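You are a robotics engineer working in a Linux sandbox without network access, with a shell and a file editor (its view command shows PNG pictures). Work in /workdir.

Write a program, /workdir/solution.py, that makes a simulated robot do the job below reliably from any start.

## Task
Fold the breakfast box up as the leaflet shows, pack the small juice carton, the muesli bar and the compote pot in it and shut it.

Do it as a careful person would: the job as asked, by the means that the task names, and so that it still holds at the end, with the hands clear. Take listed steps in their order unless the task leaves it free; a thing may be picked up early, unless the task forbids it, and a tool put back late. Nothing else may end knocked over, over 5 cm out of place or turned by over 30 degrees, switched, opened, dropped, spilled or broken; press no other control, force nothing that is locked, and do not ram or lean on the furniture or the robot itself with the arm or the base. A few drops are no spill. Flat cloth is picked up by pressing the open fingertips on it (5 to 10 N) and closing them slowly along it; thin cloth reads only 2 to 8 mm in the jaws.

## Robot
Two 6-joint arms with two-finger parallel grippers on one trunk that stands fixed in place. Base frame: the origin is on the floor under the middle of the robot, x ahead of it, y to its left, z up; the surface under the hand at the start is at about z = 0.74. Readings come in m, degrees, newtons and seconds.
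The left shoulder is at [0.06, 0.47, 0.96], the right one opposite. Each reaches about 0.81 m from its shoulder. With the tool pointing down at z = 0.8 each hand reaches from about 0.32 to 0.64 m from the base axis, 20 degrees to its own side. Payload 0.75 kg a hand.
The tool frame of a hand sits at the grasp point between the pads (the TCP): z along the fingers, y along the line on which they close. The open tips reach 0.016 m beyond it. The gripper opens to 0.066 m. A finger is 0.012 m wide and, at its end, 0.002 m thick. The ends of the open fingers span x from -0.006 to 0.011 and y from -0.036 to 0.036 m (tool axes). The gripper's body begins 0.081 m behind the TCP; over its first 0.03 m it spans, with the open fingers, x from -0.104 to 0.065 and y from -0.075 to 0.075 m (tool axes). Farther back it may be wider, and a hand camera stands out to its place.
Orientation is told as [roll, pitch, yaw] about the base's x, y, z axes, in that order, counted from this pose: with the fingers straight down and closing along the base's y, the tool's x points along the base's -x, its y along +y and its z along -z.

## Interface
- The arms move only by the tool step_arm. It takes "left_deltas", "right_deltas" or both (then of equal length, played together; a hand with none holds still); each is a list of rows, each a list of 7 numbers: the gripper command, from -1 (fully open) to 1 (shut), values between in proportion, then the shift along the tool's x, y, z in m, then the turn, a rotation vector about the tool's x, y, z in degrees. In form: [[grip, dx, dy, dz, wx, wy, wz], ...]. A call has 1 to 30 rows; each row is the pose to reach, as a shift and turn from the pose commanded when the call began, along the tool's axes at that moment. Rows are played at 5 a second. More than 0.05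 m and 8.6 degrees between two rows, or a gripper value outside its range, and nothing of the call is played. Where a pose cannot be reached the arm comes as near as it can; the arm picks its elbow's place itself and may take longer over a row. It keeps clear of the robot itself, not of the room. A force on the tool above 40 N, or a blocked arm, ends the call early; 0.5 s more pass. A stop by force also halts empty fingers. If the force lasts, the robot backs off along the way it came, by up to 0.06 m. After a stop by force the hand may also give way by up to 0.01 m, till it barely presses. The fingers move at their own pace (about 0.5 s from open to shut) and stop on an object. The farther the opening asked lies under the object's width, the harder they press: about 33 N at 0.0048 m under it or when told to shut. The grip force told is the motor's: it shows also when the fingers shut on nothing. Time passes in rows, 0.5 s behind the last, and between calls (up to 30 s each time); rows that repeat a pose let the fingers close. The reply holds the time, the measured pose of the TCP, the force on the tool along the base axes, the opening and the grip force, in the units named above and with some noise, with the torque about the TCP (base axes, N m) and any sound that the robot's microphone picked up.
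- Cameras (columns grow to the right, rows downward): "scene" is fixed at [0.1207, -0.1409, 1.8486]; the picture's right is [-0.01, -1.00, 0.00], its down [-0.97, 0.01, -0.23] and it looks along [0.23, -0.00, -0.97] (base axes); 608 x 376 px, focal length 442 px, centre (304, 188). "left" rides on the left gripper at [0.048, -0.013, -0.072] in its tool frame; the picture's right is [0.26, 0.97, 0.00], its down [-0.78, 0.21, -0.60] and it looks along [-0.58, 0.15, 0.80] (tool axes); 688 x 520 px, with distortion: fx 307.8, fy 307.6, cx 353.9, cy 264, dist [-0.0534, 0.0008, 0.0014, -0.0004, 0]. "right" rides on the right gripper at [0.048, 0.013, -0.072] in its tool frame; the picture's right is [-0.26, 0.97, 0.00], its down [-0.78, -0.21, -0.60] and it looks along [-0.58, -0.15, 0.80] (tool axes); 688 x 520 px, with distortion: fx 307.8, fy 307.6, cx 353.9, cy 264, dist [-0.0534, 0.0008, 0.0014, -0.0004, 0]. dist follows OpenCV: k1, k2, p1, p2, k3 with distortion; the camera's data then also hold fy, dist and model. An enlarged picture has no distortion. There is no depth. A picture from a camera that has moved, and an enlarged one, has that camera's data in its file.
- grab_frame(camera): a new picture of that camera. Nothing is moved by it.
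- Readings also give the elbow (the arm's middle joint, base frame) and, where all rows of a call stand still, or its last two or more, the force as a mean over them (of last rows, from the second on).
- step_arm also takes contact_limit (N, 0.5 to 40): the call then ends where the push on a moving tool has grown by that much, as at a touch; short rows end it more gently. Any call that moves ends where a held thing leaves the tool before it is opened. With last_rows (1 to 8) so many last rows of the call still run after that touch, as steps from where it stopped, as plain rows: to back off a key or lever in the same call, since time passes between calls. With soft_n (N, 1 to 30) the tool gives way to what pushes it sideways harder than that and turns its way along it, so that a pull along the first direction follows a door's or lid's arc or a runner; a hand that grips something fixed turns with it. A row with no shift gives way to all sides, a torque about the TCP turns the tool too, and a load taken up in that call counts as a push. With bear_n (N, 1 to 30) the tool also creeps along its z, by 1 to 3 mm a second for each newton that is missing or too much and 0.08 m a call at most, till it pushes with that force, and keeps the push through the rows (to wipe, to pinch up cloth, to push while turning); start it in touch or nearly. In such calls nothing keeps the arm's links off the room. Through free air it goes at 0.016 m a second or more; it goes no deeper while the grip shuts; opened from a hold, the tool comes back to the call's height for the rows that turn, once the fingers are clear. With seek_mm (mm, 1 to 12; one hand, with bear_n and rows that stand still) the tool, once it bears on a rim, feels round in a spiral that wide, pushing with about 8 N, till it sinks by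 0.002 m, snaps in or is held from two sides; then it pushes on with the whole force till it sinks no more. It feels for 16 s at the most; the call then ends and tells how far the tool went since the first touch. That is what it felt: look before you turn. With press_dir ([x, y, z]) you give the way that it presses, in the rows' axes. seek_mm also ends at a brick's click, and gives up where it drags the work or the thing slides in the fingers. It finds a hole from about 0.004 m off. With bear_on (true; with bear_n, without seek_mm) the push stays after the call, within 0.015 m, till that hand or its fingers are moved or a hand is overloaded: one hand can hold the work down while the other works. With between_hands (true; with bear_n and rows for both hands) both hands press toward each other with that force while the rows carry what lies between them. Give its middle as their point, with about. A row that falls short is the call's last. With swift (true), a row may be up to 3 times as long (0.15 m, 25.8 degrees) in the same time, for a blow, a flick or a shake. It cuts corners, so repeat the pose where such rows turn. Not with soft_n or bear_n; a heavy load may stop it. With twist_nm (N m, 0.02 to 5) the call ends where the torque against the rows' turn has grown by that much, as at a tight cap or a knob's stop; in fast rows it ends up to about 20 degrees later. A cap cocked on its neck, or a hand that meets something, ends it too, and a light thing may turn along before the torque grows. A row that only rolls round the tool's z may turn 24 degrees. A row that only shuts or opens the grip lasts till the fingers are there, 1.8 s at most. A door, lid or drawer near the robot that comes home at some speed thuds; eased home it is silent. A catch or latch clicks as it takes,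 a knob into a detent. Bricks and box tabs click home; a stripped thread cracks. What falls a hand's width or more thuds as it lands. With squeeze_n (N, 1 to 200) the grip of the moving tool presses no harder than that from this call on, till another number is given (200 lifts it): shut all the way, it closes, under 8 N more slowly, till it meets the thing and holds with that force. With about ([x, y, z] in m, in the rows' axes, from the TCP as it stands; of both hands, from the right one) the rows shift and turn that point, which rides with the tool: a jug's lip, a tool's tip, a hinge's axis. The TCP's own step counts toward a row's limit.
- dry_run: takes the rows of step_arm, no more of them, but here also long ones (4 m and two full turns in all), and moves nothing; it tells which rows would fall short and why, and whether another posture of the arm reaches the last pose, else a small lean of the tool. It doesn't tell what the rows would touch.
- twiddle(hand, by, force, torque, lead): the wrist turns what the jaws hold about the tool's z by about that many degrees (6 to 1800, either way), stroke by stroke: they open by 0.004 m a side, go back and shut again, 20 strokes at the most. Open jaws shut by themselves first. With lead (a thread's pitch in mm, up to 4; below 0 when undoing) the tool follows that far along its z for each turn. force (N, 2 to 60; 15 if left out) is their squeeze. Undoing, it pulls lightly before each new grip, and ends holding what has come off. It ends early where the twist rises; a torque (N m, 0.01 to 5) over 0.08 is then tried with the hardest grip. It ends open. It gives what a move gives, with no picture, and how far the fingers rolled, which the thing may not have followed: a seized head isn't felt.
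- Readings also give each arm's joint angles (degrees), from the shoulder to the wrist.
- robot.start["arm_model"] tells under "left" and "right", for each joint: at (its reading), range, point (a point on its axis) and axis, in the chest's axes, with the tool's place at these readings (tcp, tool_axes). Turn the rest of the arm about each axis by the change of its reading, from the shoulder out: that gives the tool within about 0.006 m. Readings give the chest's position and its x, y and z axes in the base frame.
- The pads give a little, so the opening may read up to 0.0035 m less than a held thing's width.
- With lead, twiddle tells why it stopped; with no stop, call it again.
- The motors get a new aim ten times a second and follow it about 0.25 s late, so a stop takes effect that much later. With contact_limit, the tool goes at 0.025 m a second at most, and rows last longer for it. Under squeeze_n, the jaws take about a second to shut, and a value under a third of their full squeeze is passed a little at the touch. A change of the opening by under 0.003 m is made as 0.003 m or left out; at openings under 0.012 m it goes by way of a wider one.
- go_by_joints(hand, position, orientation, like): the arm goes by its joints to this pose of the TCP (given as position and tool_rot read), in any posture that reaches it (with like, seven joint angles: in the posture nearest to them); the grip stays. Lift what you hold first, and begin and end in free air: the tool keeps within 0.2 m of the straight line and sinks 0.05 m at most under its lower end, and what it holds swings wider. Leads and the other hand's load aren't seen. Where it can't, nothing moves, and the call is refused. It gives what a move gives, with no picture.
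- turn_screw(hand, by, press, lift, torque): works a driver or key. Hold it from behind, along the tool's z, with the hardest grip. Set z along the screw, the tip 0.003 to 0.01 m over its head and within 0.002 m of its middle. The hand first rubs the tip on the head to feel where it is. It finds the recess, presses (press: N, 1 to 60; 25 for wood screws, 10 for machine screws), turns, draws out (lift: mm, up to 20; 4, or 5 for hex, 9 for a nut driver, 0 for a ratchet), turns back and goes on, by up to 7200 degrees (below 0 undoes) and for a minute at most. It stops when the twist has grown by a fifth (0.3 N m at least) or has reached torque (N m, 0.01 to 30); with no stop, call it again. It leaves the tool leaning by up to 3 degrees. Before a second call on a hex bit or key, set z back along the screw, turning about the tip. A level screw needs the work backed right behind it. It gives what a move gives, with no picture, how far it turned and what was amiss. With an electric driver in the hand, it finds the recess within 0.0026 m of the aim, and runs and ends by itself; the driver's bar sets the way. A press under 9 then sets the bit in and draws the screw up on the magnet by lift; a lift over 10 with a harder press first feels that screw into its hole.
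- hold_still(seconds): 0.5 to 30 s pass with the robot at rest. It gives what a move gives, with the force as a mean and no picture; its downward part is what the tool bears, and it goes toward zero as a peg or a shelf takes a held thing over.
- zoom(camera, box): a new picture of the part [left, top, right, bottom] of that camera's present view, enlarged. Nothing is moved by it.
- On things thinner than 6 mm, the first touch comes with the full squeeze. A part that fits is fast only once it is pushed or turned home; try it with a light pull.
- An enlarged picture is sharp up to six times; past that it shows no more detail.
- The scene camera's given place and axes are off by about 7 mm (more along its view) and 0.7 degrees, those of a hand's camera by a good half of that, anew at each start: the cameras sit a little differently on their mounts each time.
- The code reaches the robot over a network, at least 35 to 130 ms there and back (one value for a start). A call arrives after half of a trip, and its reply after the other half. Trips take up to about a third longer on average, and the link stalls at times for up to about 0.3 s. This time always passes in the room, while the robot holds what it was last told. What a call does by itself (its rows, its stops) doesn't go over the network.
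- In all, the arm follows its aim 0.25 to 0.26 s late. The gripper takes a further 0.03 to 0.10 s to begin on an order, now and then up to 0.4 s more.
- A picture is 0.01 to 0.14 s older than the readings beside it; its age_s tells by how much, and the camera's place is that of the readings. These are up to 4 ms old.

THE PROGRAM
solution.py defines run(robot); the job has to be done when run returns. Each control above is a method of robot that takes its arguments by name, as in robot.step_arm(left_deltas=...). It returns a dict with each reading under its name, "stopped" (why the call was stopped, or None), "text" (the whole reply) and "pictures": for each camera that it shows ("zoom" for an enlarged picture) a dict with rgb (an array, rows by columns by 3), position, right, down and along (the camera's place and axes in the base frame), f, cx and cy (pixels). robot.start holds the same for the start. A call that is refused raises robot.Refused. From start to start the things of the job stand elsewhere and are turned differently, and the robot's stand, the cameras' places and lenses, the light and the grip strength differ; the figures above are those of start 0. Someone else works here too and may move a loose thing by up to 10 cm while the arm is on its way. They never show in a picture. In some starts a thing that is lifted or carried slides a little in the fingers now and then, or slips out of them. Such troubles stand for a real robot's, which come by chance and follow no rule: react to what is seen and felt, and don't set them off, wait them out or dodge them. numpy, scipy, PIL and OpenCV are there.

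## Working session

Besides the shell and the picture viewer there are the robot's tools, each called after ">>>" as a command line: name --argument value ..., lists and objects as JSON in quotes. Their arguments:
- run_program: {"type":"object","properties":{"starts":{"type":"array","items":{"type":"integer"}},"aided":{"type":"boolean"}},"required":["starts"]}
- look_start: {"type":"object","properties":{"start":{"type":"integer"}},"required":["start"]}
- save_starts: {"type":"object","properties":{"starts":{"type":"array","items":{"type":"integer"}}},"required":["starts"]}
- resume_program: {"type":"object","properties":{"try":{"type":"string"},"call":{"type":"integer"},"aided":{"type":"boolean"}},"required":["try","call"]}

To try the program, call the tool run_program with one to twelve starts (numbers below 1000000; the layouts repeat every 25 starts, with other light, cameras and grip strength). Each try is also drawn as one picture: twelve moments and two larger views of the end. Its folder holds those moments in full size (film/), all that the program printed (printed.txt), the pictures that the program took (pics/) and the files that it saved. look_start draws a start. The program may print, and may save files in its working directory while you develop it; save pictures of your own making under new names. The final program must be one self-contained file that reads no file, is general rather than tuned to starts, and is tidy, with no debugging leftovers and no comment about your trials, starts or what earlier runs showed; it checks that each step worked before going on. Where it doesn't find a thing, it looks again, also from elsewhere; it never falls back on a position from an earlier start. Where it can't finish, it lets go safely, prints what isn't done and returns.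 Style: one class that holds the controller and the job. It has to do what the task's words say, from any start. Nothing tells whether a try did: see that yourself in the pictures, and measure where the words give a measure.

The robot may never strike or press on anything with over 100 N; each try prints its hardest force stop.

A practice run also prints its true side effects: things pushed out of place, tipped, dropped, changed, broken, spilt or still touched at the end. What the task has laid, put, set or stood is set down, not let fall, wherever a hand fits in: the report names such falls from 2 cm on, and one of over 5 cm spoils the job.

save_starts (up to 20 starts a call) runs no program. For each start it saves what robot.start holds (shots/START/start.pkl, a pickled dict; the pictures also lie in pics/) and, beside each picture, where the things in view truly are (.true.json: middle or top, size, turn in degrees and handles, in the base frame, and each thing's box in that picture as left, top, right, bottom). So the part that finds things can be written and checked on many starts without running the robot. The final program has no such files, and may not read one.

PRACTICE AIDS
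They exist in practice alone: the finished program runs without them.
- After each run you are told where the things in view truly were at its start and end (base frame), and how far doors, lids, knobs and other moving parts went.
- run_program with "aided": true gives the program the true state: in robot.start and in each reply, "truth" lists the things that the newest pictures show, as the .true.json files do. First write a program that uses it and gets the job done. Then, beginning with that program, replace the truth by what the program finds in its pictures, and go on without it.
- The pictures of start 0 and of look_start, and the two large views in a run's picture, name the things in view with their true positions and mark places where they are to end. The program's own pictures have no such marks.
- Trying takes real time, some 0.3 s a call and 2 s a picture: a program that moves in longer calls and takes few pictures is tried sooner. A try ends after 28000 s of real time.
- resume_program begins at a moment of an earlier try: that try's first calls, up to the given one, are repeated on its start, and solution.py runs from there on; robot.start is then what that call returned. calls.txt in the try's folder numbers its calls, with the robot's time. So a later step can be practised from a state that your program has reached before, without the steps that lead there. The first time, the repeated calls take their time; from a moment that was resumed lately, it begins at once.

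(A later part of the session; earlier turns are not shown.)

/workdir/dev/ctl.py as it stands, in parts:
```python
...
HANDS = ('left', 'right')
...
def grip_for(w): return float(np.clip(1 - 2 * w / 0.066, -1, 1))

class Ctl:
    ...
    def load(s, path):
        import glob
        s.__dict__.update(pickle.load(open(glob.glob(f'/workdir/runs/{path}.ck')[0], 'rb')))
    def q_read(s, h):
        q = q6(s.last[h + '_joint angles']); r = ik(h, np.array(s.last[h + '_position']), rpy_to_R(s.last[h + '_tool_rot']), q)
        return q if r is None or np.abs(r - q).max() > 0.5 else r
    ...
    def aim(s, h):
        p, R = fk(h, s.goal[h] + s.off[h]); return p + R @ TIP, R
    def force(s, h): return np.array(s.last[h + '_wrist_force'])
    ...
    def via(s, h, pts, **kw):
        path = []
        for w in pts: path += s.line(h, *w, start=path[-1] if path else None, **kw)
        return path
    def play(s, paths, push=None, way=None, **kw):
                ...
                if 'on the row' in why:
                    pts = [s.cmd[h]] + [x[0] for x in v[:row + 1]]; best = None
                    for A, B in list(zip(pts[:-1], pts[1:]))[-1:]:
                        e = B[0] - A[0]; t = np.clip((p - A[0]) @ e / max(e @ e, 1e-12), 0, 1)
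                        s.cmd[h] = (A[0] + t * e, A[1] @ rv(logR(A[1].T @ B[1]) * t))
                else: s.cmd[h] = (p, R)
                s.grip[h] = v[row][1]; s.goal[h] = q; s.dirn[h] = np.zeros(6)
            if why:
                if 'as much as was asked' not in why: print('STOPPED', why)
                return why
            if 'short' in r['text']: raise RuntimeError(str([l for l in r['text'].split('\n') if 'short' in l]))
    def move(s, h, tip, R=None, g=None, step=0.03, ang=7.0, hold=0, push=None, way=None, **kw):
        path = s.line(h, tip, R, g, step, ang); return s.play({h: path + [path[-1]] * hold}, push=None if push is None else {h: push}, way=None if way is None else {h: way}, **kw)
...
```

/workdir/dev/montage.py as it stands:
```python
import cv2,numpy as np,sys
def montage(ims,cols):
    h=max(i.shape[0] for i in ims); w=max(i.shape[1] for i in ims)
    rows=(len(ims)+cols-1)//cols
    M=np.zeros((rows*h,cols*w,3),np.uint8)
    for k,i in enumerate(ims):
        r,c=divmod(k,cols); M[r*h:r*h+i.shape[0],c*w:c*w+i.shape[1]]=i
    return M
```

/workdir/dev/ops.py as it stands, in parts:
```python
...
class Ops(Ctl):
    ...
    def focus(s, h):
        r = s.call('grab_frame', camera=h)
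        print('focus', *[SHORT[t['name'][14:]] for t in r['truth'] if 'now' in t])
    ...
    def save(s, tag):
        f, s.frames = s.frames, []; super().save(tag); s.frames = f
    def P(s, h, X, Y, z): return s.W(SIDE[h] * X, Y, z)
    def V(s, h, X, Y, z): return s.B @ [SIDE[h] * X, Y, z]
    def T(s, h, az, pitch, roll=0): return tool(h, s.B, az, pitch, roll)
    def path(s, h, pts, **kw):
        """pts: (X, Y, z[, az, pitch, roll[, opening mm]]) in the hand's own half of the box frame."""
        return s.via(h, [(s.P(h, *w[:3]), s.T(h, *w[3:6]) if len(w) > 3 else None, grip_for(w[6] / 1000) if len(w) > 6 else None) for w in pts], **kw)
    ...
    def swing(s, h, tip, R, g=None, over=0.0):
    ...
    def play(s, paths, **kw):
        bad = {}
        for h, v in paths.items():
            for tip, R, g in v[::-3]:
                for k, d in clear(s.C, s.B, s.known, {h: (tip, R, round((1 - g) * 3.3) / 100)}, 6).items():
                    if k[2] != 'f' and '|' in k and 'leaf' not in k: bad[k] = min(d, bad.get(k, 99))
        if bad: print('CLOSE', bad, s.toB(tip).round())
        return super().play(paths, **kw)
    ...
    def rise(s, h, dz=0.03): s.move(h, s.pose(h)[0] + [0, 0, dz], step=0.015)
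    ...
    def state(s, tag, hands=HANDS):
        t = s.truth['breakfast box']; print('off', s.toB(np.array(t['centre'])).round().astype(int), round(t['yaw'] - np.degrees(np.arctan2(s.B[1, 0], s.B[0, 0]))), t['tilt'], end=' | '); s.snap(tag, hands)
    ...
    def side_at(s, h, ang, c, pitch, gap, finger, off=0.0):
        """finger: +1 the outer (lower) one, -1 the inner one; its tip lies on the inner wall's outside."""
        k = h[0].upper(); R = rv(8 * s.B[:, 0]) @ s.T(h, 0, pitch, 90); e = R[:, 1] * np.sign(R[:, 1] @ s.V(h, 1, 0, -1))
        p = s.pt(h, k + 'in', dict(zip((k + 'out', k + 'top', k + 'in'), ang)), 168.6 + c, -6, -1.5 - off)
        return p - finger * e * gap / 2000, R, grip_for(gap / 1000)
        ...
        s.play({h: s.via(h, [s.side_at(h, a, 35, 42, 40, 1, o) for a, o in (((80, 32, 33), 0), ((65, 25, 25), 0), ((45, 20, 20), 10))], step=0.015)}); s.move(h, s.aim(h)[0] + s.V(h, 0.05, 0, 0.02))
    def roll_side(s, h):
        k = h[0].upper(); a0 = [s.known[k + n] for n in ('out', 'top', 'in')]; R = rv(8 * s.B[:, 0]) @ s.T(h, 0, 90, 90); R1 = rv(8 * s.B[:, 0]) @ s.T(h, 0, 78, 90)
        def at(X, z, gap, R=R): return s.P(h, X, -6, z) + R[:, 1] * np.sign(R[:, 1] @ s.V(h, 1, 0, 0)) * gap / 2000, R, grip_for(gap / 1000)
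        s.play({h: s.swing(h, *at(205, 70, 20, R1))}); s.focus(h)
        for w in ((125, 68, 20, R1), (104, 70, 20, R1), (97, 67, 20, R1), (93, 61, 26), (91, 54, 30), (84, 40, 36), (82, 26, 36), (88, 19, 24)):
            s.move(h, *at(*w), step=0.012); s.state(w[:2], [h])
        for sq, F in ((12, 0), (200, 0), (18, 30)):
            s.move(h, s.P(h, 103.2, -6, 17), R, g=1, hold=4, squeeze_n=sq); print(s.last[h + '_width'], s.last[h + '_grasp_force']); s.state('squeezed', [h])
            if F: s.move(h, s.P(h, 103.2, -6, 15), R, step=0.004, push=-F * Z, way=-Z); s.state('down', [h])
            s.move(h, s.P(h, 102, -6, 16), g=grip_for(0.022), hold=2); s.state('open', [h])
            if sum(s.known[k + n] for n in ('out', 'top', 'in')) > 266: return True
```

```bash
cd /workdir; cat dev/vis.py; cat dev/geo.py; cat dev/last.sh
```

```text
import cv2
from base import *
from scipy.ndimage import gaussian_filter1d

T = 0.0016
def _mirror(poly): return [(-x, y) for x, y in poly[::-1]]
def _panels():
    ear = [(103.5, 61), (154.5, 61.3), (158.3, 65), (158.3, 99.5), (133, 113.5), (103.5, 115.5)]
    wing = [(98, 119.3), (106, 120.5), (114, 124.5), (122.5, 131), (131, 140.5), (139, 152.5), (147.5, 167.5), (147.5, 209.3), (98, 227)]
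    tuck = [(93.6, 231.1), (93.6, 262), (91.9, 270.6), (87.2, 277.8), (80, 282.5), (71.6, 284.2)]
    rect = lambda a, b, c, d: [(a, c), (b, c), (b, d), (a, d)]
    P = {'floor': (None, None, None, rect(-105.7, 105.7, -58.5, 58.5)),
         'front': ('floor', (0, -58.5), (-1, 0), rect(-104, 104, -117.3, -58.5)),
         'back': ('floor', (0, 58.5), (1, 0), rect(-104, 104, 58.5, 116.5)),
         'lid': ('back', (0, 116.5), (1, 0), rect(-98, 98, 116.5, 231.1)),
         'tuck': ('lid', (0, 231.1), (1, 0), tuck + _mirror(tuck))}
    for s, k in ((1, 'R'), (-1, 'L')):
        m = (lambda p: p) if s > 0 else _mirror
        P[k + 'fear'] = ('front', (s * 103.5, 0), (0, -s), m([(x, -y) for x, y in ear[::-1]]))
        P[k + 'bear'] = ('back', (s * 103.5, 0), (0, -s), m(ear))
        P[k + 'wing'] = ('lid', (s * 98, 0), (0, -s), m(wing))
        P[k + 'out'] = ('floor', (s * 105.7, 0), (0, -s), m(rect(105.7, 163.7, -59.7, 59.7)))
        P[k + 'top'] = (k + 'out', (s * 163.7, 0), (0, -s), m(rect(163.7, 168.6, -56.8, 56.8)))
        P[k + 'in'] = (k + 'top', (s * 168.6, 0), (0, -s), m([(168.6, -56.6), (226, -54.2), (226, 54.2), (168.6, 56.6)]))
    return {n: (p, None if h is None else np.r_[h, 0] / 1000, None if a is None else np.r_[a, 0.0], np.c_[poly, np.zeros(len(poly))] / 1000) for n, (p, h, a, poly) in P.items()}
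PANELS = _panels()
NAMES = list(PANELS)
def panel_frames(ang):
    """Mid-plane frames (R, t) of the panels in the box frame."""
    F = {'floor': (np.eye(3), np.array([0, 0, T / 2]))}
    for n in NAMES[1:]:
        par, h, a, _ = PANELS[n]; Rp, tp = F[par]
        R = Rx(ang.get(n, 0) * a[0]) if a[0] else Ry(ang.get(n, 0) * a[1])
        F[n] = (Rp @ R, tp + Rp @ (h - R @ h))
    return F

def flat_edges(step=0.005):
    """Points on the flat blank's top outline and slots, with normals from light to dark."""
    right = [(11, -117.3), (103.5, -117.3), None, (104.5, -115.5), (133, -113.5), (158.3, -99.5), (158.3, -65), None,
             (168.6, -56.6), (226, -54.2), (226, -44), None, (226, -18), (226, 18), None, (226, 44), (226, 54.2), (168.6, 56.6), None,
             (158.3, 65), (158.3, 99.5), (133, 113.5), (112, 115), None,
             (106, 120.5), (114, 124.5), (122.5, 131), (131, 140.5), (139, 152.5), (147.5, 167.5), (147.5, 209.3), (98, 227), None,
             (93.6, 232), (93.6, 262), (91.9, 270.6), (87.2, 277.8), (80, 282.5), (71.6, 284.2), (0, 284.2), None]
    for a, b in ((18.8, 43.3), (-43.3, -18.8)):
        right += [(100, a), (100, b), (103.7, b), (103.7, a), (100, a), None]
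    right += [(108, -61), (154, -61.3), None, (163, -59.7), (112, -59.7), None, (112, 59.7), (163, 59.7), None, (154, 61.3), (108, 61), None][:0]
    P, N = [], []
    for a, b in zip(right[:-1], right[1:]):
        if a is None or b is None: continue
        a, b = np.array(a) / 1000, np.array(b) / 1000; L = np.linalg.norm(b - a); n = max(1, int(round(L / step))); d = (b - a) / L
        for k in range(n):
            p = a + (b - a) * (k + 0.5) / n
            for s in (1, -1):
                P.append([s * p[0], p[1], T]); N.append([s * d[1], -d[0], 0])
    return np.array(P), np.array(N)
FLAT_P, FLAT_N = flat_edges()

class View:
    def __init__(s, pic):
        s.pic = pic; s.pos = np.array(pic['position'], float)
        U, _, V = np.linalg.svd(np.array([pic['right'], pic['down'], pic['along']], float).T); s.R = U @ V
        s.rgb = pic['rgb']; s.H, s.W = s.rgb.shape[:2]
        s.gray = np.log(cv2.GaussianBlur(s.rgb.astype(np.float32).mean(2), (0, 0), 0.7) + 8)
    def pix(s, q):
        c = s.pic; z = np.maximum(q[..., 2], 1e-3); x, y = q[..., 0] / z, q[..., 1] / z
        if c.get('dist') is not None:
            k1, k2, p1, p2, k3 = c['dist']; r = np.minimum(x * x + y * y, 4); k = 1 + k1 * r + k2 * r * r + k3 * r ** 3
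            x, y = x * k + 2 * p1 * x * y + p2 * (r + 2 * x * x), y * k + p1 * (r + 2 * y * y) + 2 * p2 * x * y
        return np.stack([c['f'] * x + c['cx'] - 0.5, c.get('fy', c['f']) * y + c['cy'] - 0.5], -1)
    def inside(s, uv, m=3): return (uv[..., 0] > m) & (uv[..., 0] < s.W - 1 - m) & (uv[..., 1] > m) & (uv[..., 1] < s.H - 1 - m)
    def sample(s, uv, img=None):
        uv = uv.astype(np.float32)
        return cv2.remap(s.gray if img is None else img, uv[..., 0], uv[..., 1], cv2.INTER_LINEAR, borderMode=cv2.BORDER_REPLICATE)

def finger_hulls(width):
    """Convex pieces of the fingers in the tool frame."""
    out = []
    for s in (1, -1):
        rings = [(0.016, -0.003, 0.0085, 0.001), (-0.038, -0.029, 0.0175, 0.024), (-0.05, -0.035, 0.029, 0.025), (-0.076, -0.028, 0.024, 0.025)]
        for a, b in ((0, 1), (1, 3)):
            out.append(np.array([[x, s * (width / 2 + y), z] for z, x0, x1, th in rings[a:b + 1] for x in (x0, x1) for y in (0, th)]))
    return out
def finger_mask(v, Rc, pc, width, grow=7):
    """Rc, pc: camera in the tool frame."""
    m = np.zeros((v.H, v.W), np.uint8)
    for hull in finger_hulls(width):
        t = np.linspace(0, 1, 6)[:, None, None, None]
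        q = ((hull[:, None] * t + hull[None] * (1 - t)).reshape(-1, 3) - pc) @ Rc
        q = q[q[:, 2] > 0.01]
        if len(q) > 2: cv2.fillConvexPoly(m, cv2.convexHull(np.clip(v.pix(q), -3000, 3000).astype(np.int32)), 1)
    return cv2.dilate(m, np.ones((2 * grow + 1, 2 * grow + 1), np.uint8))

def fit_flat(v, Rb, tb, mask=None, radii=(40, 24, 12, 6, 3, 3), prior=(0.03, 0.1)):
    """Refines the box pose (Rb, tb) in the camera frame."""
    R0, t0 = Rb.copy(), tb.copy()
    for rad in radii:
        q = FLAT_P @ Rb.T + tb; uv = v.pix(q)
        tang = v.pix(q + 1e-4 * np.cross([0, 0, 1], FLAT_N) @ Rb.T) - uv; out = v.pix(q + 1e-4 * FLAT_N @ Rb.T) - uv
        n = np.c_[tang[:, 1], -tang[:, 0]]; n /= np.linalg.norm(n, axis=1, keepdims=True) + 1e-12; n *= np.sign((n * out).sum(1))[:, None]
        ok = (q[:, 2] > 0.02) & v.inside(uv)
        if ok.sum() < 12: return None
        q, uv, n = q[ok], uv[ok], n[ok]
        k = np.arange(-rad - 1, rad + 1.01, 0.5); S = uv[:, None] + k[None, :, None] * n[:, None]
        t = np.c_[-n[:, 1], n[:, 0]][:, None]
        prof = np.exp((v.sample(S) + v.sample(S + t) + v.sample(S - t)) / 3)
        g = -np.gradient(prof, axis=1) * 2 / np.median(prof.max(1))
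        bad = ~v.inside(S, 1)
        if mask is not None: bad |= v.sample(S, mask) > 0
        g[bad] = 0
        sc = np.minimum(g, 0.06 + 0.1 * g) * np.exp(-0.5 * (k / rad) ** 2); sc[:, [0, -1]] = -1
        sc[:, 1:-1][(g[:, 1:-1] < g[:, :-2]) | (g[:, 1:-1] < g[:, 2:])] = -1
        j = np.clip(sc.argmax(1), 1, len(k) - 2); i = np.arange(len(j))
        a, b, c = g[i, j - 1], g[i, j], g[i, j + 1]
        d = k[j] + 0.25 * np.clip((a - c) / np.minimum(a - 2 * b + c, -1e-9), -1, 1)
        good = (sc[i, j] > 0.015) & ~bad[i, len(k) // 2]; seen = (~bad[i, len(k) // 2]).sum()
        if good.sum() < 12: return None
        q, uv, n, d = q[good], uv[good], n[good], d[good]
        c0 = q.mean(0); J = []
        for e in np.eye(3): J.append(((v.pix(q + 1e-5 * e) - uv) * n).sum(1) / 1e-5)
        for e in np.eye(3): J.append(((v.pix(q + 1e-5 * np.cross(e, q - c0)) - uv) * n).sum(1) / 1e-5)
        J = np.array(J).T; x = np.zeros(6)
        Pi = np.diag([1 / prior[0] ** 2] * 3 + [1 / prior[1] ** 2] * 3)
        x0 = np.r_[(R0 @ Rb.T @ (c0 - tb) + t0) - c0, np.radians(logR(R0 @ Rb.T))]
        for sg in np.geomspace(rad, max(rad / 8, 0.5), 8):
            w = 1 / (1 + ((d - J @ x) / sg) ** 2) ** 2 / sg ** 2 / 4
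            H = J.T @ (J * w[:, None]); x = np.linalg.solve(H + Pi, J.T @ (w * d) + Pi @ x0)
        dR = rv(np.degrees(x[3:])); Rb = dR @ Rb; tb = dR @ (tb - c0) + c0 + x[:3]
    r = d - J @ x
    return dict(R=Rb, t=tb, n=int((np.abs(r) < 1.2).sum()), seen=int(seen), rms=float(np.sqrt(np.mean(r[np.abs(r) < 1.2] ** 2))), H=H, c0=c0, uv=uv + n * d[:, None], r=r)
def draw_flat(v, f, mask=None):
    im = (255 * (v.rgb[:, :, ::-1] / 255.) ** 0.6).astype(np.uint8).copy()
    if mask is not None: im[mask > 0, 0] = 160
    if f:
        q = FLAT_P @ f['R'].T + f['t']
        for u in v.pix(q[q[:, 2] > 0.02]): cv2.circle(im, tuple(np.clip(u, -99, 999).round().astype(int)), 1, (0, 0, 255), -1)
        for u in f['uv'][np.abs(f['r']) < 1.2]: cv2.circle(im, tuple(u.round().astype(int)), 1, (0, 255, 0), -1)
        cv2.putText(im, f"{f['n']}/{f['seen']} {f['rms']:.2f}", (5, 20), 0, 0.6, (0, 255, 255), 2)
    return im
"""Clearance checks and a plain renderer (dev only)."""
from vis import *
from scipy.spatial import ConvexHull, cKDTree
TIP = np.array([0.003, 0.0, 0.016])
def _box(x0, x1, y0, y1, s0, s1): return np.array([[x, y, 16 - s] for x in (x0, x1) for y in (y0, y1) for s in (s0, s1)]) / 1000
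def hand_parts(width):
    P = {}
    for s, n in ((1, 'f+'), (-1, 'f-')):
        rings = [(0, -3, 8.5, 2), (54, -29, 17.5, 24), (68, -37, 25, 25), (92, -28, 24, 25)]
        for a, b, t in ((0, 1, ''), (1, 3, 'b')):
            P[n + t] = np.array([[x, s * (width * 500 + y), 16 - z] for z, x0, x1, th in rings[a:b + 1] for x in (x0, x1) for y in (0, th)]) / 1000
    P['rail'] = _box(-20, 20, -75, 75, 92, 120); P['cam'] = _box(25, 65, -26, 26, 88, 115); P['d405'] = _box(-104, -55, -22, 22, 100, 145)
    P['mount'] = _box(-60, -20, -15, 15, 115, 150); P['body'] = _box(-30, 30, -35, 35, 120, 215)
    return P
def surface(V, step=0.005):
    H = ConvexHull(V); out = []
    for t in H.simplices:
        a, b, c = V[t]; n = int(max(np.linalg.norm(a - b), np.linalg.norm(a - c), np.linalg.norm(b - c)) / step) + 1
        u, v = np.meshgrid(np.linspace(0, 1, n + 1), np.linspace(0, 1, n + 1)); m = u + v <= 1.0001
        out.append(a + u[m, None] * (b - a) + v[m, None] * (c - a))
    out = np.vstack(out); return out[np.unique(np.round(out / step * 2), axis=0, return_index=True)[1]]
_cache = {}
def cloud(width):
    k = round(width, 3)
    if k not in _cache: _cache[k] = {n: surface(V, 0.003 if n[0] == 'f' else 0.006) for n, V in hand_parts(width).items()}
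    return _cache[k]
def poly_dist(q, poly):
    a = poly[:, :2]; b = np.roll(a, -1, 0); e = b - a; d = q[:, None, :2] - a
    t = np.clip((d * e).sum(2) / (e * e).sum(1), 0, 1); r = np.linalg.norm(d - t[..., None] * e, axis=2).min(1)
    cr = e[:, 0] * d[..., 1] - e[:, 1] * d[..., 0]; r[(cr >= 0).all(1) | (cr <= 0).all(1)] = 0
    return np.hypot(r, q[:, 2]) - T / 2
def clear(C, B, ang, hands, lim=12):
    """hands: {h: (tip, R, width)} -> {text: mm}"""
    F = panel_frames(ang); out = {}; W = {}
    for h, (tip, R, w) in hands.items():
        W[h] = []
        for n, P in cloud(w).items():
            P = (P - TIP) @ R.T + tip; W[h].append(P); nm = h[0] + '.' + n
            if n not in ('f+', 'f-'): out[nm + '|table'] = P[:, 2].min() - 0.74
            out[nm + '|plate'] = np.hypot(np.maximum(P[:, 0] - 0.172, 0), np.maximum(np.abs(P[:, 2] - 0.815) - 0.02, 0)).min()
            out[nm + '|leaf'] = (0.56 + 0.4 * (P[:, 2] - 0.74) - P[:, 0]).min()
            Pb = (P - C) @ B
            for pn, (Rp, tp) in F.items():
                q = (Pb - tp) @ Rp
                if np.abs(q[:, 2]).min() < 0.02: out[nm + '|' + pn] = poly_dist(q[np.abs(q[:, 2]) < 0.02], PANELS[pn][3]).min()
        q = ik(h, tip - R @ TIP, R)
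        if q is None: out[h + ' REACH'] = -1
        elif (q < QLIM[:, 0] + 5).any() or (q > QLIM[:, 1] - 5).any() or q[2] < 15 or abs(q[4]) < 10: out[h + ' LIM ' + str(q.round())] = -1
    if len(W) == 2: out['hands'] = cKDTree(np.vstack(W['left'])).query(np.vstack(W['right'])[::3])[0].min() - 0.02
    return {k: round(v * 1000) for k, v in out.items() if v * 1000 < lim}
def render(C, B, ang, hands, az=-60, el=25, size=(420, 330), scale=750, extra=(), text=''):
    """Orthographic z-buffer view; az: where the eye is, in the box frame (-90 = robot)."""
    a, e = np.radians([az, el]); back = B @ [np.cos(a) * np.cos(e), np.sin(a) * np.cos(e), np.sin(e)]; right = B @ [-np.sin(a), np.cos(a), 0]; up = np.cross(back, right)
    M = np.array([right, -up, back]); O = C + [0, 0, 0.08]; faces = []
    for n, (Rp, tp) in panel_frames(ang).items(): faces.append(((PANELS[n][3] @ Rp.T + tp) @ B.T + C, (150, 200, 225)))
    solids = [(V, (120, 120, 120)) for V in extra]
    for h, (tip, R, w) in hands.items(): solids += [((V - TIP) @ R.T + tip, (230, 140, 90) if h == 'left' else (110, 110, 230)) for V in hand_parts(w).values()]
    for V, col in solids: faces += [(V[t], col) for t in ConvexHull(V).simplices]
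    im = np.full((size[1], size[0], 3), 60, np.uint8); zb = np.full(size[::-1], -9.0); ids = np.zeros(size[::-1]); yy, xx = np.mgrid[:size[1], :size[0]]
    for i, (V, col) in enumerate(faces):
        Q = (V - O) @ M.T * scale + [size[0] / 2, size[1] / 2, 0]; n = np.cross(Q - Q.mean(0), np.roll(Q, -1, 0) - Q.mean(0)).sum(0); n /= np.linalg.norm(n) + 1e-12
        if abs(n[2]) < 1e-3: continue
        m = np.zeros(size[::-1], np.uint8); cv2.fillPoly(m, [(Q[:, :2] * 16).round().astype(np.int32)], 1, shift=4)
        z = np.clip((n @ Q[0] - n[0] * xx - n[1] * yy) / n[2], Q[:, 2].min(), Q[:, 2].max()) / scale; m = (m > 0) & (z > zb); zb[m] = z[m]; ids[m] = i + 1 if i < 17 else 0
        im[m] = np.array(col) * (0.45 + 0.55 * abs(n @ [0.3, -0.6, 0.74]))
    im[(ids != np.roll(ids, 1, 0)) | (ids != np.roll(ids, 1, 1))] = 0
    cv2.putText(im, text, (3, 14), 0, 0.45, (0, 255, 255), 1); return im
def tool(h, B, az, pitch, roll=0):
    """The tool comes from its own side (az > 0: from the front) at this elevation; roll 0: camera on top, 90: camera to the back."""
    R = Rz(-az) @ Ry(-pitch) @ np.array([[0, 0, -1], [0, 1, 0], [1, 0, 0.]]) @ Rz(roll)
    if h == 'left': R = np.diag([-1, 1, 1.]) @ R @ np.diag([1, -1, 1.])
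    return B @ R
cat $(ls -d /workdir/runs/* | sort | tail -1)/printed.txt
```

```bash
cd /workdir; ls runs | tail -8; ls runs/045*; ls runs/045*/film runs/045*/pics; cat runs/045*/printed.txt | cut -c1-200; cat runs/044*/printed.txt | cut -c1-200
```

```text
038_start22
039_start14
040_start14
041_start14
042_start14
043_start14
044_start14
045_start14
F.ck
G.ck
calls.txt
film
film.png
pics
printed.txt
solution.py
runs/045_start14/film:
00_455s.png
01_479s.png
02_479s.png
03_511s.png
04_526s.png
05_558s.png
06_558s.png
07_591s.png
08_623s.png
09_627s.png
10_627s.png
11_627s.png

runs/045_start14/pics:
355_right.json
355_right.png
373_right.json
373_right.png
385_scene.json
385_scene.png
386_left.json
386_left.png
387_right.json
387_right.png
388_zoom.json
388_zoom.png
389_zoom.json
389_zoom.png
390_zoom.json
390_zoom.png
401_left.json
401_left.png
420_left.json
420_left.png
438_scene.json
438_scene.png
439_left.json
439_left.png
440_right.json
440_right.png
441_zoom.json
441_zoom.png
442_zoom.json
442_zoom.png
443_zoom.json
443_zoom.png
focus front Lfear Rin Rtop Lbear Rout Lout Rfear Rwing back Rbear Ltop
off [0 0 1] 0 0 | (125, 68) r[135  -5  67]F[ 8 -6  3] Rin 53 Rout 65 Rtop 15 back 87
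off [0 0 1] 0 0 | (104, 70) r[114  -5  69]F[ 8 -6  1] Rin 52 Rout 82 Rtop 16 back 87
off [0 0 1] 0 0 | (97, 67) r[105  -5  67]F[ 8 -7  2] Rin 56 Rout 89 Rtop 17 back 87
off [0 0 1] 0 0 | (93, 61) r[105  -4  64]F[ 9 -6  4] Rin 72 Rout 90 Rtop 23 back 87
off [0 0 1] 0 0 | (91, 54) r[105  -5  56]F[ 2 -1  6] Rin 95 Rout 90 Rtop 30 back 87
off [0 0 1] 0 0 | (84, 40) r[101  -5  42]F[ 8 -7  5] Rin 110 Rout 87 Rtop 27 back 87
off [0 0 1] 0 0 | (82, 26) r[99 -6 28]F[ 3 -1  3] Rin 124 Rout 89 Rtop 25 back 87
off [0 0 1] 0 0 | (88, 19) r[98 -6 22]F[ 0 -1  4] Rin 134 Rout 90 Rtop 25 back 87
0.0066 7.0
off [0 0 1] 0 0 | squeezed r[103  -7  19]F[-2  0  7] Rin 128 Rout 90 Rtop 50 back 87
off [0 0 1] 0 0 | open r[102  -6  17]F[10 -7  3] Rin 125 Rout 90 Rtop 41 back 87
0.005 32.9
off [-1  1  1] 0 0 | squeezed r[103  -5  18]F[-10   6   0] Rin 127 Rout 90 Rtop 52 back 87
off [-1  1  1] 0 0 | open r[103  -5  17]F[-1  1  2] Rin 125 Rout 90 Rtop 45 back 87
0.0053 18.1
off [0 0 1] 0 0 | squeezed r[103  -6  17]F[-3  1  0] Rin 126 Rout 90 Rtop 53 back 87
off [1 0 1] -1 0 | down r[105 -10   4]F[-5  4 28] Rin 123 Rout 90 Rtop 56 back 87
STOPPED stopped in row 1 (right hand): the force on the tool passed its limit at 53 N (the readings are from after the stop); the commanded pose is now the measured one
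off [0 0 1] -1 0 | open r[111  -9   3]F[0 0 5] Rin 124 Rout 90 Rtop 56 back 87
off [ 1 -1  1] -1 0 | up r[105  -9  81]F[ 0  0 -6] Rin 73 Rout 52 Rtop 30 back 87
focus Rin front Lfear Rtop Rfear Rout Rwing Rbear Lbear Lout back lid
CHECKPOINT F call 329
167.60622572898865
box [  0.384   -0.004  -91.3182] tilt 0 Lbear 91 Lfear 91 back 85 front 89
pry 7.6 0.0505 1.8 to 36 0.0504 1.7 Lbear 91 Lfear 91 Lin 34 back 85 front 90 -> Lbear 91 Lfear 91 Lin 11 back 85 front 90
focus front Rfear Lin Ltop Lout Lfear Rin Lbear Rout Lwing Rbear back
off [1 1 1] -1 0 | under l[-208    8   28]F[-11  -6   6] Lbear 91 Lfear 91 Lin 11 back 85 front 90
off [2 2 1] -1 0 | (82, 32, 33) l[-63  -4 113]F[-7 -6  3] Lbear 91 Lfear 91 Lin 11 back 85 front 90
off [2 2 1] -1 0 | (89, 45, 45) l[-43  -5  94]F[-7 -5  4] Lbear 91 Lfear 91 Lin 11 back 85 front 90
focus front Rfear Lin Rin Ltop Rout Rbear Rtop Lout Lwing back Lfear
off [1 2 1] -1 0 | (125, 68) l[-129   -3   79]F[-8 -7  1] Lbear 91 Lfear 91 Lin 11 back 85 front 89
off [1 2 1] -1 0 | (104, 70) l[-108   -4   82]F[-8 -7  1] Lbear 91 Lfear 91 Lin 11 back 85 front 89
off [1 2 1] -1 0 | (97, 67) l[-102   -2   80]F[-8 -7  2] Lbear 91 Lfear 91 Lin 11 back 85 front 89
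off [1 2 1] -1 0 | (93, 61) l[-100   -3   75]F[-10  -7   1] Lbear 91 Lfear 91 Lin 11 back 85 front 89
off [1 2 1] -1 0 | (91, 54) l[-100   -1   67]F[-2 -1  2] Lbear 91 Lfear 91 Lin 11 back 85 front 89
off [1 2 1] -1 0 | (84, 40) l[-96  -1  54]F[-7 -6  2] Lbear 91 Lfear 91 Lin 11 back 85 front 89
off [1 2 1] -1 0 | (82, 26) l[-94  -1  40]F[-8 -7  3] Lbear 91 Lfear 91 Lin 11 back 85 front 89
off [1 2 1] -1 0 | (88, 19) l[-93   0  33]F[-2 -2  3] Lbear 91 Lfear 91 Lin 11 back 85 front 89
0.0013 32.3
off [1 2 1] -1 0 | squeezed l[-97   1  31]F[-1  0  5] Lbear 91 Lfear 96 Lin 11 back 85 front 89
off [1 2 1] -1 0 | open l[-97  -3  28]F[-8 -4  2] Lbear 91 Lfear 91 Lin 11 back 85 front 89
0.0011 33.1
off [2 2 1] -1 0 | squeezed l[-99  -2  27]F[1 1 5] Lbear 91 Lfear 94 Lin 11 back 85 front 90
off [2 2 1] -1 0 | open l[-98  -2  27]F[-4 -3  4] Lbear 91 Lfear 91 Lin 11 back 85 front 90
0.0015 16.9
off [2 2 1] -1 0 | squeezed l[-98  -2  27]F[6 3 3] Lbear 91 Lfear 94 Lin 11 back 85 front 90
off [2 2 1] -1 0 | down l[-100   -2   19]F[ 6  7 30] Lbear 91 Lfear 92 Lin 11 back 85 front 92
off [2 2 1] -1 0 | open l[-99  -8  15]F[ 6  4 -5] Lbear 91 Lfear 91 Lin 11 back 85 front 91
box [  0.3858  -0.0059 -92.1771] tilt 0 Lbear 91 Lfear 91 Lin 11 Rbear 89 Rfear 88 Rin 73 Rout 51 Rtop 30 back 85 front 91
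CHECKPOINT G call 395
605.7017595767975
focus front Lfear Rin Lbear Lout Rtop back Ltop Rout Rwing lid Lwing
off [0 0 1] 0 0 | (90, 48, 48) r[95 -4 59]F[11 -7  2] Rbear 90 Rfear 90 Rin 73 Rout 90 Rtop 23 back 87 front 90
off [0 0 1] 0 0 | (90, 78, 78) r[99 -7 18]F[-2  2  4] Rbear 90 Rfear 90 Rin 130 Rout 90 Rtop 22 back 87 front 90
off [0 0 1] -1 0 | squeezed r[104  -8  19]F[-9  5  0] Rbear 90 Rfear 90 Rin 126 Rout 90 Rtop 53 back 87 front 90
0.0062 5.2
off [ 1 -1  1] -1 0 | down r[104  -9   5]F[-1  0 10] Rbear 90 Rfear 90 Rin 125 Rout 90 Rtop 55 back 87 front 90
off [ 1 -1  1] -1 0 | open r[102  -7  10]F[ 0  0 -7] Rbear 90 Rfear 90 Rin 126 Rout 90 Rtop 45 back 87 front 90
off [ 0 -1  1] -1 0 | squeezed r[104  -6  19]F[-14   9  -9] Rbear 90 Rfear 90 Rin 126 Rout 90 Rtop 53 back 87 front 90
0.0057 11.2
off [ 1 -1  1] -1 0 | down r[105  -9   4]F[-2  1 21] Rbear 90 Rfear 90 Rin 121 Rout 90 Rtop 59 back 87 front 90
off [ 1 -1  1] -1 0 | open r[103  -6  11]F[-4  1 -6] Rbear 90 Rfear 90 Rin 123 Rout 90 Rtop 48 back 87 front 90
off [ 2 -2  1] -1 0 | squeezed r[105  -8  12]F[-13   9 -10] Rbear 90 Rfear 90 Rin 127 Rout 90 Rtop 53 back 87 front 90
0.005 33.1
off [ 2 -2  1] -2 0 | down r[106  -9  11]F[-5  4 37] Rbear 90 Rfear 90 Rin 126 Rout 90 Rtop 54 back 87 front 90
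off [ 2 -2  1] -2 0 | open r[102  -9   7]F[ 5 -5  1] Rbear 90 Rfear 90 Rin 122 Rout 90 Rtop 47 back 87 front 90
off [ 2 -2  1] -1 0 | up r[102 -10  76]F[ 0  1 -7] Rbear 90 Rfear 88 Rin 74 Rout 52 Rtop 31 back 84 front 90
focus Rin front Lfear Rtop Rfear Rout Rbear Rwing Lbear Lout back lid
CHECKPOINT F call 331
168.2058720588684
```

View /workdir/start0/pics/000_scene.png

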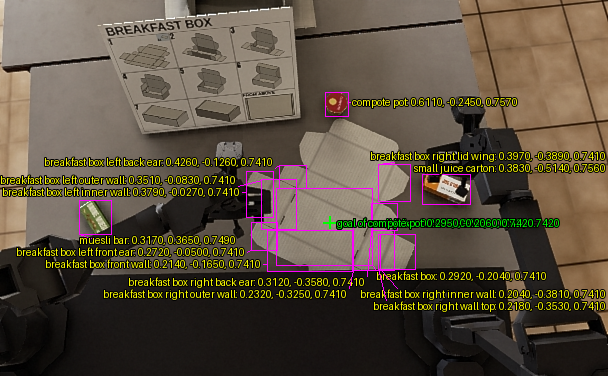

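```bash
cd /workdir; python - <<'E'
import re
t=open('dev/ops.py').read()
i=t.index("    def roll_side")
t=t[:i]+'''    def iron(s, h, F=12):
        R = rv(8 * s.B[:, 0]) @ s.T(h, 0, 42, 90); e = R[:, 1] * np.sign(R[:, 1] @ s.V(h, 1, 0, -1))
        def at(X, z): return s.P(h, X, -6, z) - e * 0.02, R, grip_for(0.04)
        s.move(h, *at(90, 66), step=0.01); s.state('over', [h])
        for X, z, f in ((87, 59, 4), (82, 54, F), (76, 50.5, F), (70, 48.5, F)):
            s.move(h, *at(X, z), step=0.004, push=s.V(h, -0.3 * f, 0, -f)); s.state(('iron', X), [h])
        s.move(h, *at(76, 68), step=0.01); s.state('lifted', [h])
    def roll_side(s, h):
        k = h[0].upper(); R = rv(8 * s.B[:, 0]) @ s.T(h, 0, 90, 90); R1 = rv(8 * s.B[:, 0]) @ s.T(h, 0, 78, 90)
        def at(X, z, gap, R=R): return s.P(h, X, -6, z) + R[:, 1] * np.sign(R[:, 1] @ s.V(h, 1, 0, 0)) * gap / 2000, R, grip_for(gap / 1000)
        s.play({h: s.swing(h, *at(205, 85, 40, R1))}); s.state('rest', [h])
        for w in ((125, 85, 40, R1), (100, 78, 40, R1), (86, 62, 40), (82, 42, 40), (82, 26, 36), (88, 17, 24)):
            s.move(h, *at(*w), step=0.012); s.state(w[:2], [h])
        for sq in (10, 200):
            s.move(h, s.P(h, 103.2, -6, 15), R, g=1, hold=4, squeeze_n=sq); print(s.last[h + '_width'], s.last[h + '_grasp_force']); s.state('squeezed', [h])
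            s.move(h, s.P(h, 100, -6, 16), g=grip_for(0.03), hold=2); s.state('open', [h])
            if sum(s.known[k + n] for n in ('out', 'top', 'in')) > 262: return True
'''
open('dev/ops.py','w').write(t)
t=open('dev/ctl.py').read()
t=t.replace("""                if 'as much as was asked' not in why: print('STOPPED', why)
""","""                if 'as much as was asked' not in why: print('STOPPED', why)
                for h in HANDS:
                    if h not in plan and 'now the measured' in why: s.cmd[h] = fk(h, s.q_read(h))
""")
open('dev/ctl.py','w').write(t)
E
cat > solution.py <<'E'
import sys; sys.path.insert(0,'/workdir/dev')
from ops import *
def run(robot):
    t0=time.time(); s=Ops(robot); s.load('043*/E'); h,g='right','left'; s.only=('back','Rin','Rout','Rtop')
    s.play({h: s.swing(h, *s.side_at(h,(30,10,20),35,42,40,1,15))}); s.focus(h)
    for n,t in s.truth.items():
        if 'right' in n and 'wall' in n: print(t)
    s.play({h: s.via(h,[s.side_at(h,a,c,42,40,1) for a,c in (((46,10,37),18),((70,14,42),18),((88,20,50),18))],step=0.01)})
    s.iron(h); s.move(h,s.aim(h)[0]+s.V(h,0.03,0,0.04)); s.move(h,s.aim(h)[0]+s.V(h,0.1,0,0.02))
    ok=s.roll_side(h); s.rise(h,0.07); s.state('up',[h]); s.focus(h); s.save('F'); print(ok,time.time()-t0)
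E
```

```text
(no output)
```

>>> resume_program --try "043_start14" --call 308 --aided true

```text
start 14: the program ran to its end; ended at 511 s after 26 calls; force stops 5, the hardest at 48 N; side effects: takeaway front is still touched; picture: runs/046_start14/film.png
truly, at the start (base frame, m): breakfast box middle [0.292, 0.058, 0.741], turned -88.0 degrees; small juice carton middle [0.486, -0.257, 0.756], turned 114.0 degrees; breakfast box inside top [0.296, 0.058, 0.742], turned -88.0 degrees; muesli bar middle [0.459, 0.269, 0.749], turned 77.0 degrees; compote pot middle [0.666, -0.156, 0.757], turned 39.0 degrees; breakfast box right outer wall middle [0.297, -0.077, 0.741], turned to 0.0 degrees (shut 90.0, open 0.0); breakfast box right wall top middle [0.298, -0.108, 0.741], turned to 0.0 degrees (shut 90.0, open 0.0); breakfast box left outer wall middle [0.288, 0.193, 0.741], turned to 0.0 degrees (shut 90.0, open 0.0); breakfast box right inner wall middle [0.299, -0.139, 0.741], turned to 0.0 degrees (shut 90.0, open 0.0); breakfast box right front ear middle [0.211, -0.074, 0.741], turned to -0.0 degrees (shut 90.0, open 0.0); breakfast box left back ear middle [0.374, 0.19, 0.741], turned to 0.0 degrees (shut 90.0, open 0.0); breakfast box left wall top middle [0.287, 0.224, 0.741], turned to 0.0 degrees (shut 90.0, open 0.0); breakfast box left inner wall middle [0.286, 0.255, 0.741], turned to 0.0 degrees (shut 90.0, open 0.0); breakfast box right back ear middle [0.383, -0.069, 0.741], turned to 0.0 degrees (shut 90.0, open 0.0); breakfast box left front ear middle [0.202, 0.184, 0.741], turned to -0.0 degrees (shut 90.0, open 0.0); breakfast box back wall middle [0.38, 0.061, 0.741], turned to -0.0 degrees (shut 90.0,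 open 0.0)
truly, at the end (base frame, m): breakfast box middle [0.393, 0.007, 0.741], turned -91.0 degrees; breakfast box inside top [0.397, 0.007, 0.742], turned -91.0 degrees; muesli bar middle [0.331, 0.45, 0.749], turned -180.0 degrees; compote pot middle [0.442, -0.453, 0.757], turned 18.0 degrees; breakfast box front wall middle [0.335, 0.008, 0.77], turned to 89.9 degrees (shut 90.0, open 0.0); breakfast box left front ear middle [0.362, 0.11, 0.769], turned to 91.2 degrees (shut 90.0, open 0.0); breakfast box right lid wing middle [0.454, -0.113, 0.858], turned to 1.5 degrees (shut 90.0, open 0.0); breakfast box right inner wall middle [0.392, -0.109, 0.806], turned to 38.5 degrees (shut 90.0, open 0.0); breakfast box left back ear middle [0.429, 0.109, 0.77], turned to 91.2 degrees (shut 90.0, open 0.0); breakfast box left outer wall middle [0.395, 0.142, 0.741], turned to 0.2 degrees (shut 90.0, open 0.0); breakfast box lid middle [0.456, 0.006, 0.856], turned to 1.3 degrees (shut 90.0, open 0.0); breakfast box tuck flap middle [0.459, 0.006, 0.94], turned to -0.0 degrees (shut 90.0, open 0.0); breakfast box right wall top middle [0.392, -0.134, 0.789], turned to 58.6 degrees (shut 90.0, open 0.0); breakfast box back wall middle [0.453, 0.006, 0.77], turned to 87.2 degrees (shut 90.0, open 0.0); breakfast box right back ear middle [0.426, -0.098, 0.77], turned to 86.8 degrees (shut 90.0, open 0.0); breakfast box left wall top middle [0.395, 0.173, 0.741], turned to -0.3 degrees (shut 90.0, open 0.0)
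truly, parts that move: breakfast box right outer wall turns from 90 (shut) to 0 (open) degrees: 0 at the start, 0 to 90.7 on the way, 61.3 at the end; breakfast box right wall top turns from 90 (shut) to 0 (open) degrees: 0 at the start, 0 to 103.3 on the way, 58.6 at the end; breakfast box left outer wall turns from 90 (shut) to 0 (open) degrees: 0 at the start, 0 to 0.3 on the way, 0.2 at the end; breakfast box right inner wall turns from 90 (shut) to 0 (open) degrees: 0 at the start, 0 to 67.3 on the way, 38.5 at the end; breakfast box right front ear turns from 90 (shut) to 0 (open) degrees: -0 at the start, -0 to 141.7 on the way, 88.1 at the end; breakfast box left back ear turns from 90 (shut) to 0 (open) degrees: 0 at the start, 0 to 91.3 on the way, 91.2 at the end; breakfast box left wall top turns from 90 (shut) to 0 (open) degrees: 0 at the start, -0.3 to 0 on the way, -0.3 at the end; breakfast box left inner wall turns from 90 (shut) to 0 (open) degrees: 0 at the start, 0 to 0.3 on the way, 0.3 at the end
 90 Rtop 21 back 87
off [0 0 1] 0 0 | ('iron', 87) r[74 -6 75]F[ 6 -4 11] Rin 51 Rout 90 Rtop 67 back 87
off [0 0 1] 0 0 | ('iron', 82) r[73 -5 71]F[ 20 -13  29] Rin 38 Rout 91 Rtop 103 back 87
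STOPPED stopped in row 2 (right hand): the force on the tool passed its limit at 40 N (the readings are from after the stop); the commanded pose is now the measured one
off [-2  2  1] 0 0 | ('iron', 76) r[70 -2 72]F[-1  0  2] Rin 38 Rout 90 Rtop 102 back 87
off [-4  3  1] 0 0 | ('iron', 70) r[65  1 70]F[ 19 -10  26] Rin 38 Rout 91 Rtop 103 back 87
off [-3  4  1] 0 0 | lifted r[61 -8 89]F[-8  7 -8] Rin 39 Rout 60 Rtop 65 back 87
off [-2  2  1] 0 0 | rest r[225  -7  83]F[ 4 -6  3] Rin 38 Rout 51 Rtop 59 back 87
off [-2  2  1] 0 0 | (125, 85) r[144  -5  86]F[ 7 -7  1] Rin 38 Rout 51 Rtop 59 back 87
off [-2  2  1] 0 0 | (100, 78) r[119  -4  80]F[ 8 -7  1] Rin 38 Rout 51 Rtop 59 back 87
off [-2  2  1] 0 0 | (86, 62) r[106  -4  70]F[ 9 -7  1] Rin 42 Rout 55 Rtop 66 back 87
off [-4  5  1] 0 0 | (82, 42) r[98  0 61]F[11 -7 17] Rin 67 Rout 60 Rtop 48 back 88
STOPPED stopped in row 2 (right hand): the force on the tool passed its limit at 40 N (the readings are from after the stop); the commanded pose is now the measured one
off [-7  8  1] 1 0 | (82, 26) r[91  4 60]F[ 4 -3  3] Rin 63 Rout 62 Rtop 53 back 89
STOPPED stopped in row 4 (right hand): the force on the tool passed its limit at 41 N (the readings are from after the stop); the commanded pose is now the measured one
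off [-9 11  1] 0 0 | (88, 17) r[86  6 61]F[ 4 -2  3] Rin 57 Rout 60 Rtop 58 back 89
STOPPED stopped in row 4 (right hand): the force on the tool passed its limit at 42 N (the readings are from after the stop); the commanded pose is now the measured one
0.0169 1.5
off [-10  11   1] 0 0 | squeezed r[85  6 61]F[ 4 -3  1] Rin 54 Rout 60 Rtop 61 back 88
STOPPED stopped in row 4 (right hand): the force on the tool passed its limit at 48 N (the readings are from after the stop); the commanded pose is now the measured one
off [-12  14   1] 1 0 | open r[83  9 61]F[ 5 -4  2] Rin 33 Rout 60 Rtop 80 back 88
0.0 25.8
off [-13  14   1] 1 0 | squeezed r[85 11 60]F[ 14 -10  33] Rin 54 Rout 67 Rtop 59 back 88
off [-12  14   1] 1 0 | open r[77 11 62]F[ 7 -5 31] Rin 50 Rout 61 Rtop 63 back 88
CLOSE {'r.cam|tuck': 2} [94. -2. 45.]
off [-10  11   1] 0 0 | up r[ 73  10 139]F[ 0  1 -6] Rin 38 Rout 61 Rtop 59 back 87
focus front Lfear Rwing Rin Lbear Lout lid tuck Rtop back Rfear Rbear
CHECKPOINT F call 334
None 173.3069076538086
```

```bash
cd /workdir; sh dev/last.sh | head -c -1900
```

```text
focus Rin front Rtop Lfear Rout Rfear Lbear Rbear Lout Rwing back Ltop
{'name': 'breakfast box right inner wall', 'centre': [0.378, -0.15, 0.815], 'handles': [[0.378, -0.149, 0.836]], 'moves': 'turns', 'axis': [-1.0, 0.02, 0.0], 'pivot': [0.378, -0.152, 0.787], 'now': 36.9, 'shut_open': [90.0, 0.0]}
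{'name': 'breakfast box right wall top', 'centre': [0.378, -0.15, 0.785], 'moves': 'turns', 'axis': [-1.0, 0.02, 0.0], 'pivot': [0.378, -0.149, 0.783], 'now': 10.0, 'shut_open': [90.0, 0.0]}
{'name': 'breakfast box right outer wall', 'centre': [0.379, -0.129, 0.762], 'moves': 'turns', 'axis': [-1.0, 0.02, 0.0], 'pivot': [0.379, -0.109, 0.741], 'now': 46.1, 'shut_open': [90.0, 0.0]}
off [0 0 1] 0 0 | over r[77 -5 84]F[0 1 6] Rin 61 Rout 90 Rtop 21 back 87
off [0 0 1] 0 0 | ('iron', 87) r[74 -6 75]F[ 6 -4 11] Rin 51 Rout 90 Rtop 67 back 87
off [0 0 1] 0 0 | ('iron', 82) r[73 -5 71]F[ 20 -13  29] Rin 38 Rout 91 Rtop 103 back 87
STOPPED stopped in row 2 (right hand): the force on the tool passed its limit at 40 N (the readings are from after the stop); the commanded pose is now the measured one
off [-2  2  1] 0 0 | ('iron', 76) r[70 -2 72]F[-1  0  2] Rin 38 Rout 90 Rtop 102 back 87
off [-4  3  1] 0 0 | ('iron', 70) r[65  1 70]F[ 19 -10  26] Rin 38 Rout 91 Rtop 103 back 87
off [-3  4  1] 0 0 | lifted r[61 -8 89]F[-8  7 -8] Rin 3
```

```bash
cd /workdir
python - <<'E'
import re
t=open('dev/ops.py').read()
i=t.index("    def iron")
t=t[:i]+'''    def iron(s, h):
        R = rv(8 * s.B[:, 0]) @ s.T(h, 0, 42, 90); e = R[:, 1] * np.sign(R[:, 1] @ s.V(h, 1, 0, -1))
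        def at(X, z): return s.P(h, X, -6, z) - e * 0.02, R, grip_for(0.04)
        s.move(h, *at(90, 66), step=0.01); s.state('over', [h])
        for k in range(8):
            s.move(h, *at(87 - k, 59 - 1.4 * k), step=0.004, push=s.V(h, -1, 0, -4)); s.state(('iron', k), [h])
            if s.force(h)[2] > 19: break
        s.move(h, *at(86, 70), step=0.01); s.state('lifted', [h])
    def roll_side(s, h):
        k = h[0].upper(); R = rv(8 * s.B[:, 0]) @ s.T(h, 0, 90, 90)
        def at(X, z, gap, R=R): return s.P(h, X, -6, z) + R[:, 1] * np.sign(R[:, 1] @ s.V(h, 1, 0, 0)) * gap / 2000, R, grip_for(gap / 1000)
        s.play({h: s.swing(h, *at(185, 98, 60))}); s.state('rest', [h])
        for w in ((105, 98, 60), (104, 72, 60), (93, 52, 60), (90, 40, 58), (88, 38, 45), (83, 31, 38), (81, 22, 28), (88, 17, 22)):
            s.move(h, *at(*w), step=0.012); s.state(w[:2], [h])
        for sq in (10, 200):
            s.move(h, s.P(h, 103.2, -6, 15), R, g=1, hold=4, squeeze_n=sq); print(s.last[h + '_width'], s.last[h + '_grasp_force']); s.state('squeezed', [h])
            s.move(h, s.P(h, 100, -6, 16), g=grip_for(0.03), hold=2); s.state('open', [h])
            if sum(s.known[k + n] for n in ('out', 'top', 'in')) > 262: return True
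'''
open('dev/ops.py','w').write(t)
t=open('solution.py').read()
t=t.replace("""    for n,t in s.truth.items():
        if 'right' in n and 'wall' in n: print(t)
""","")
open('solution.py','w').write(t)
E
```

```text
(no output)
```

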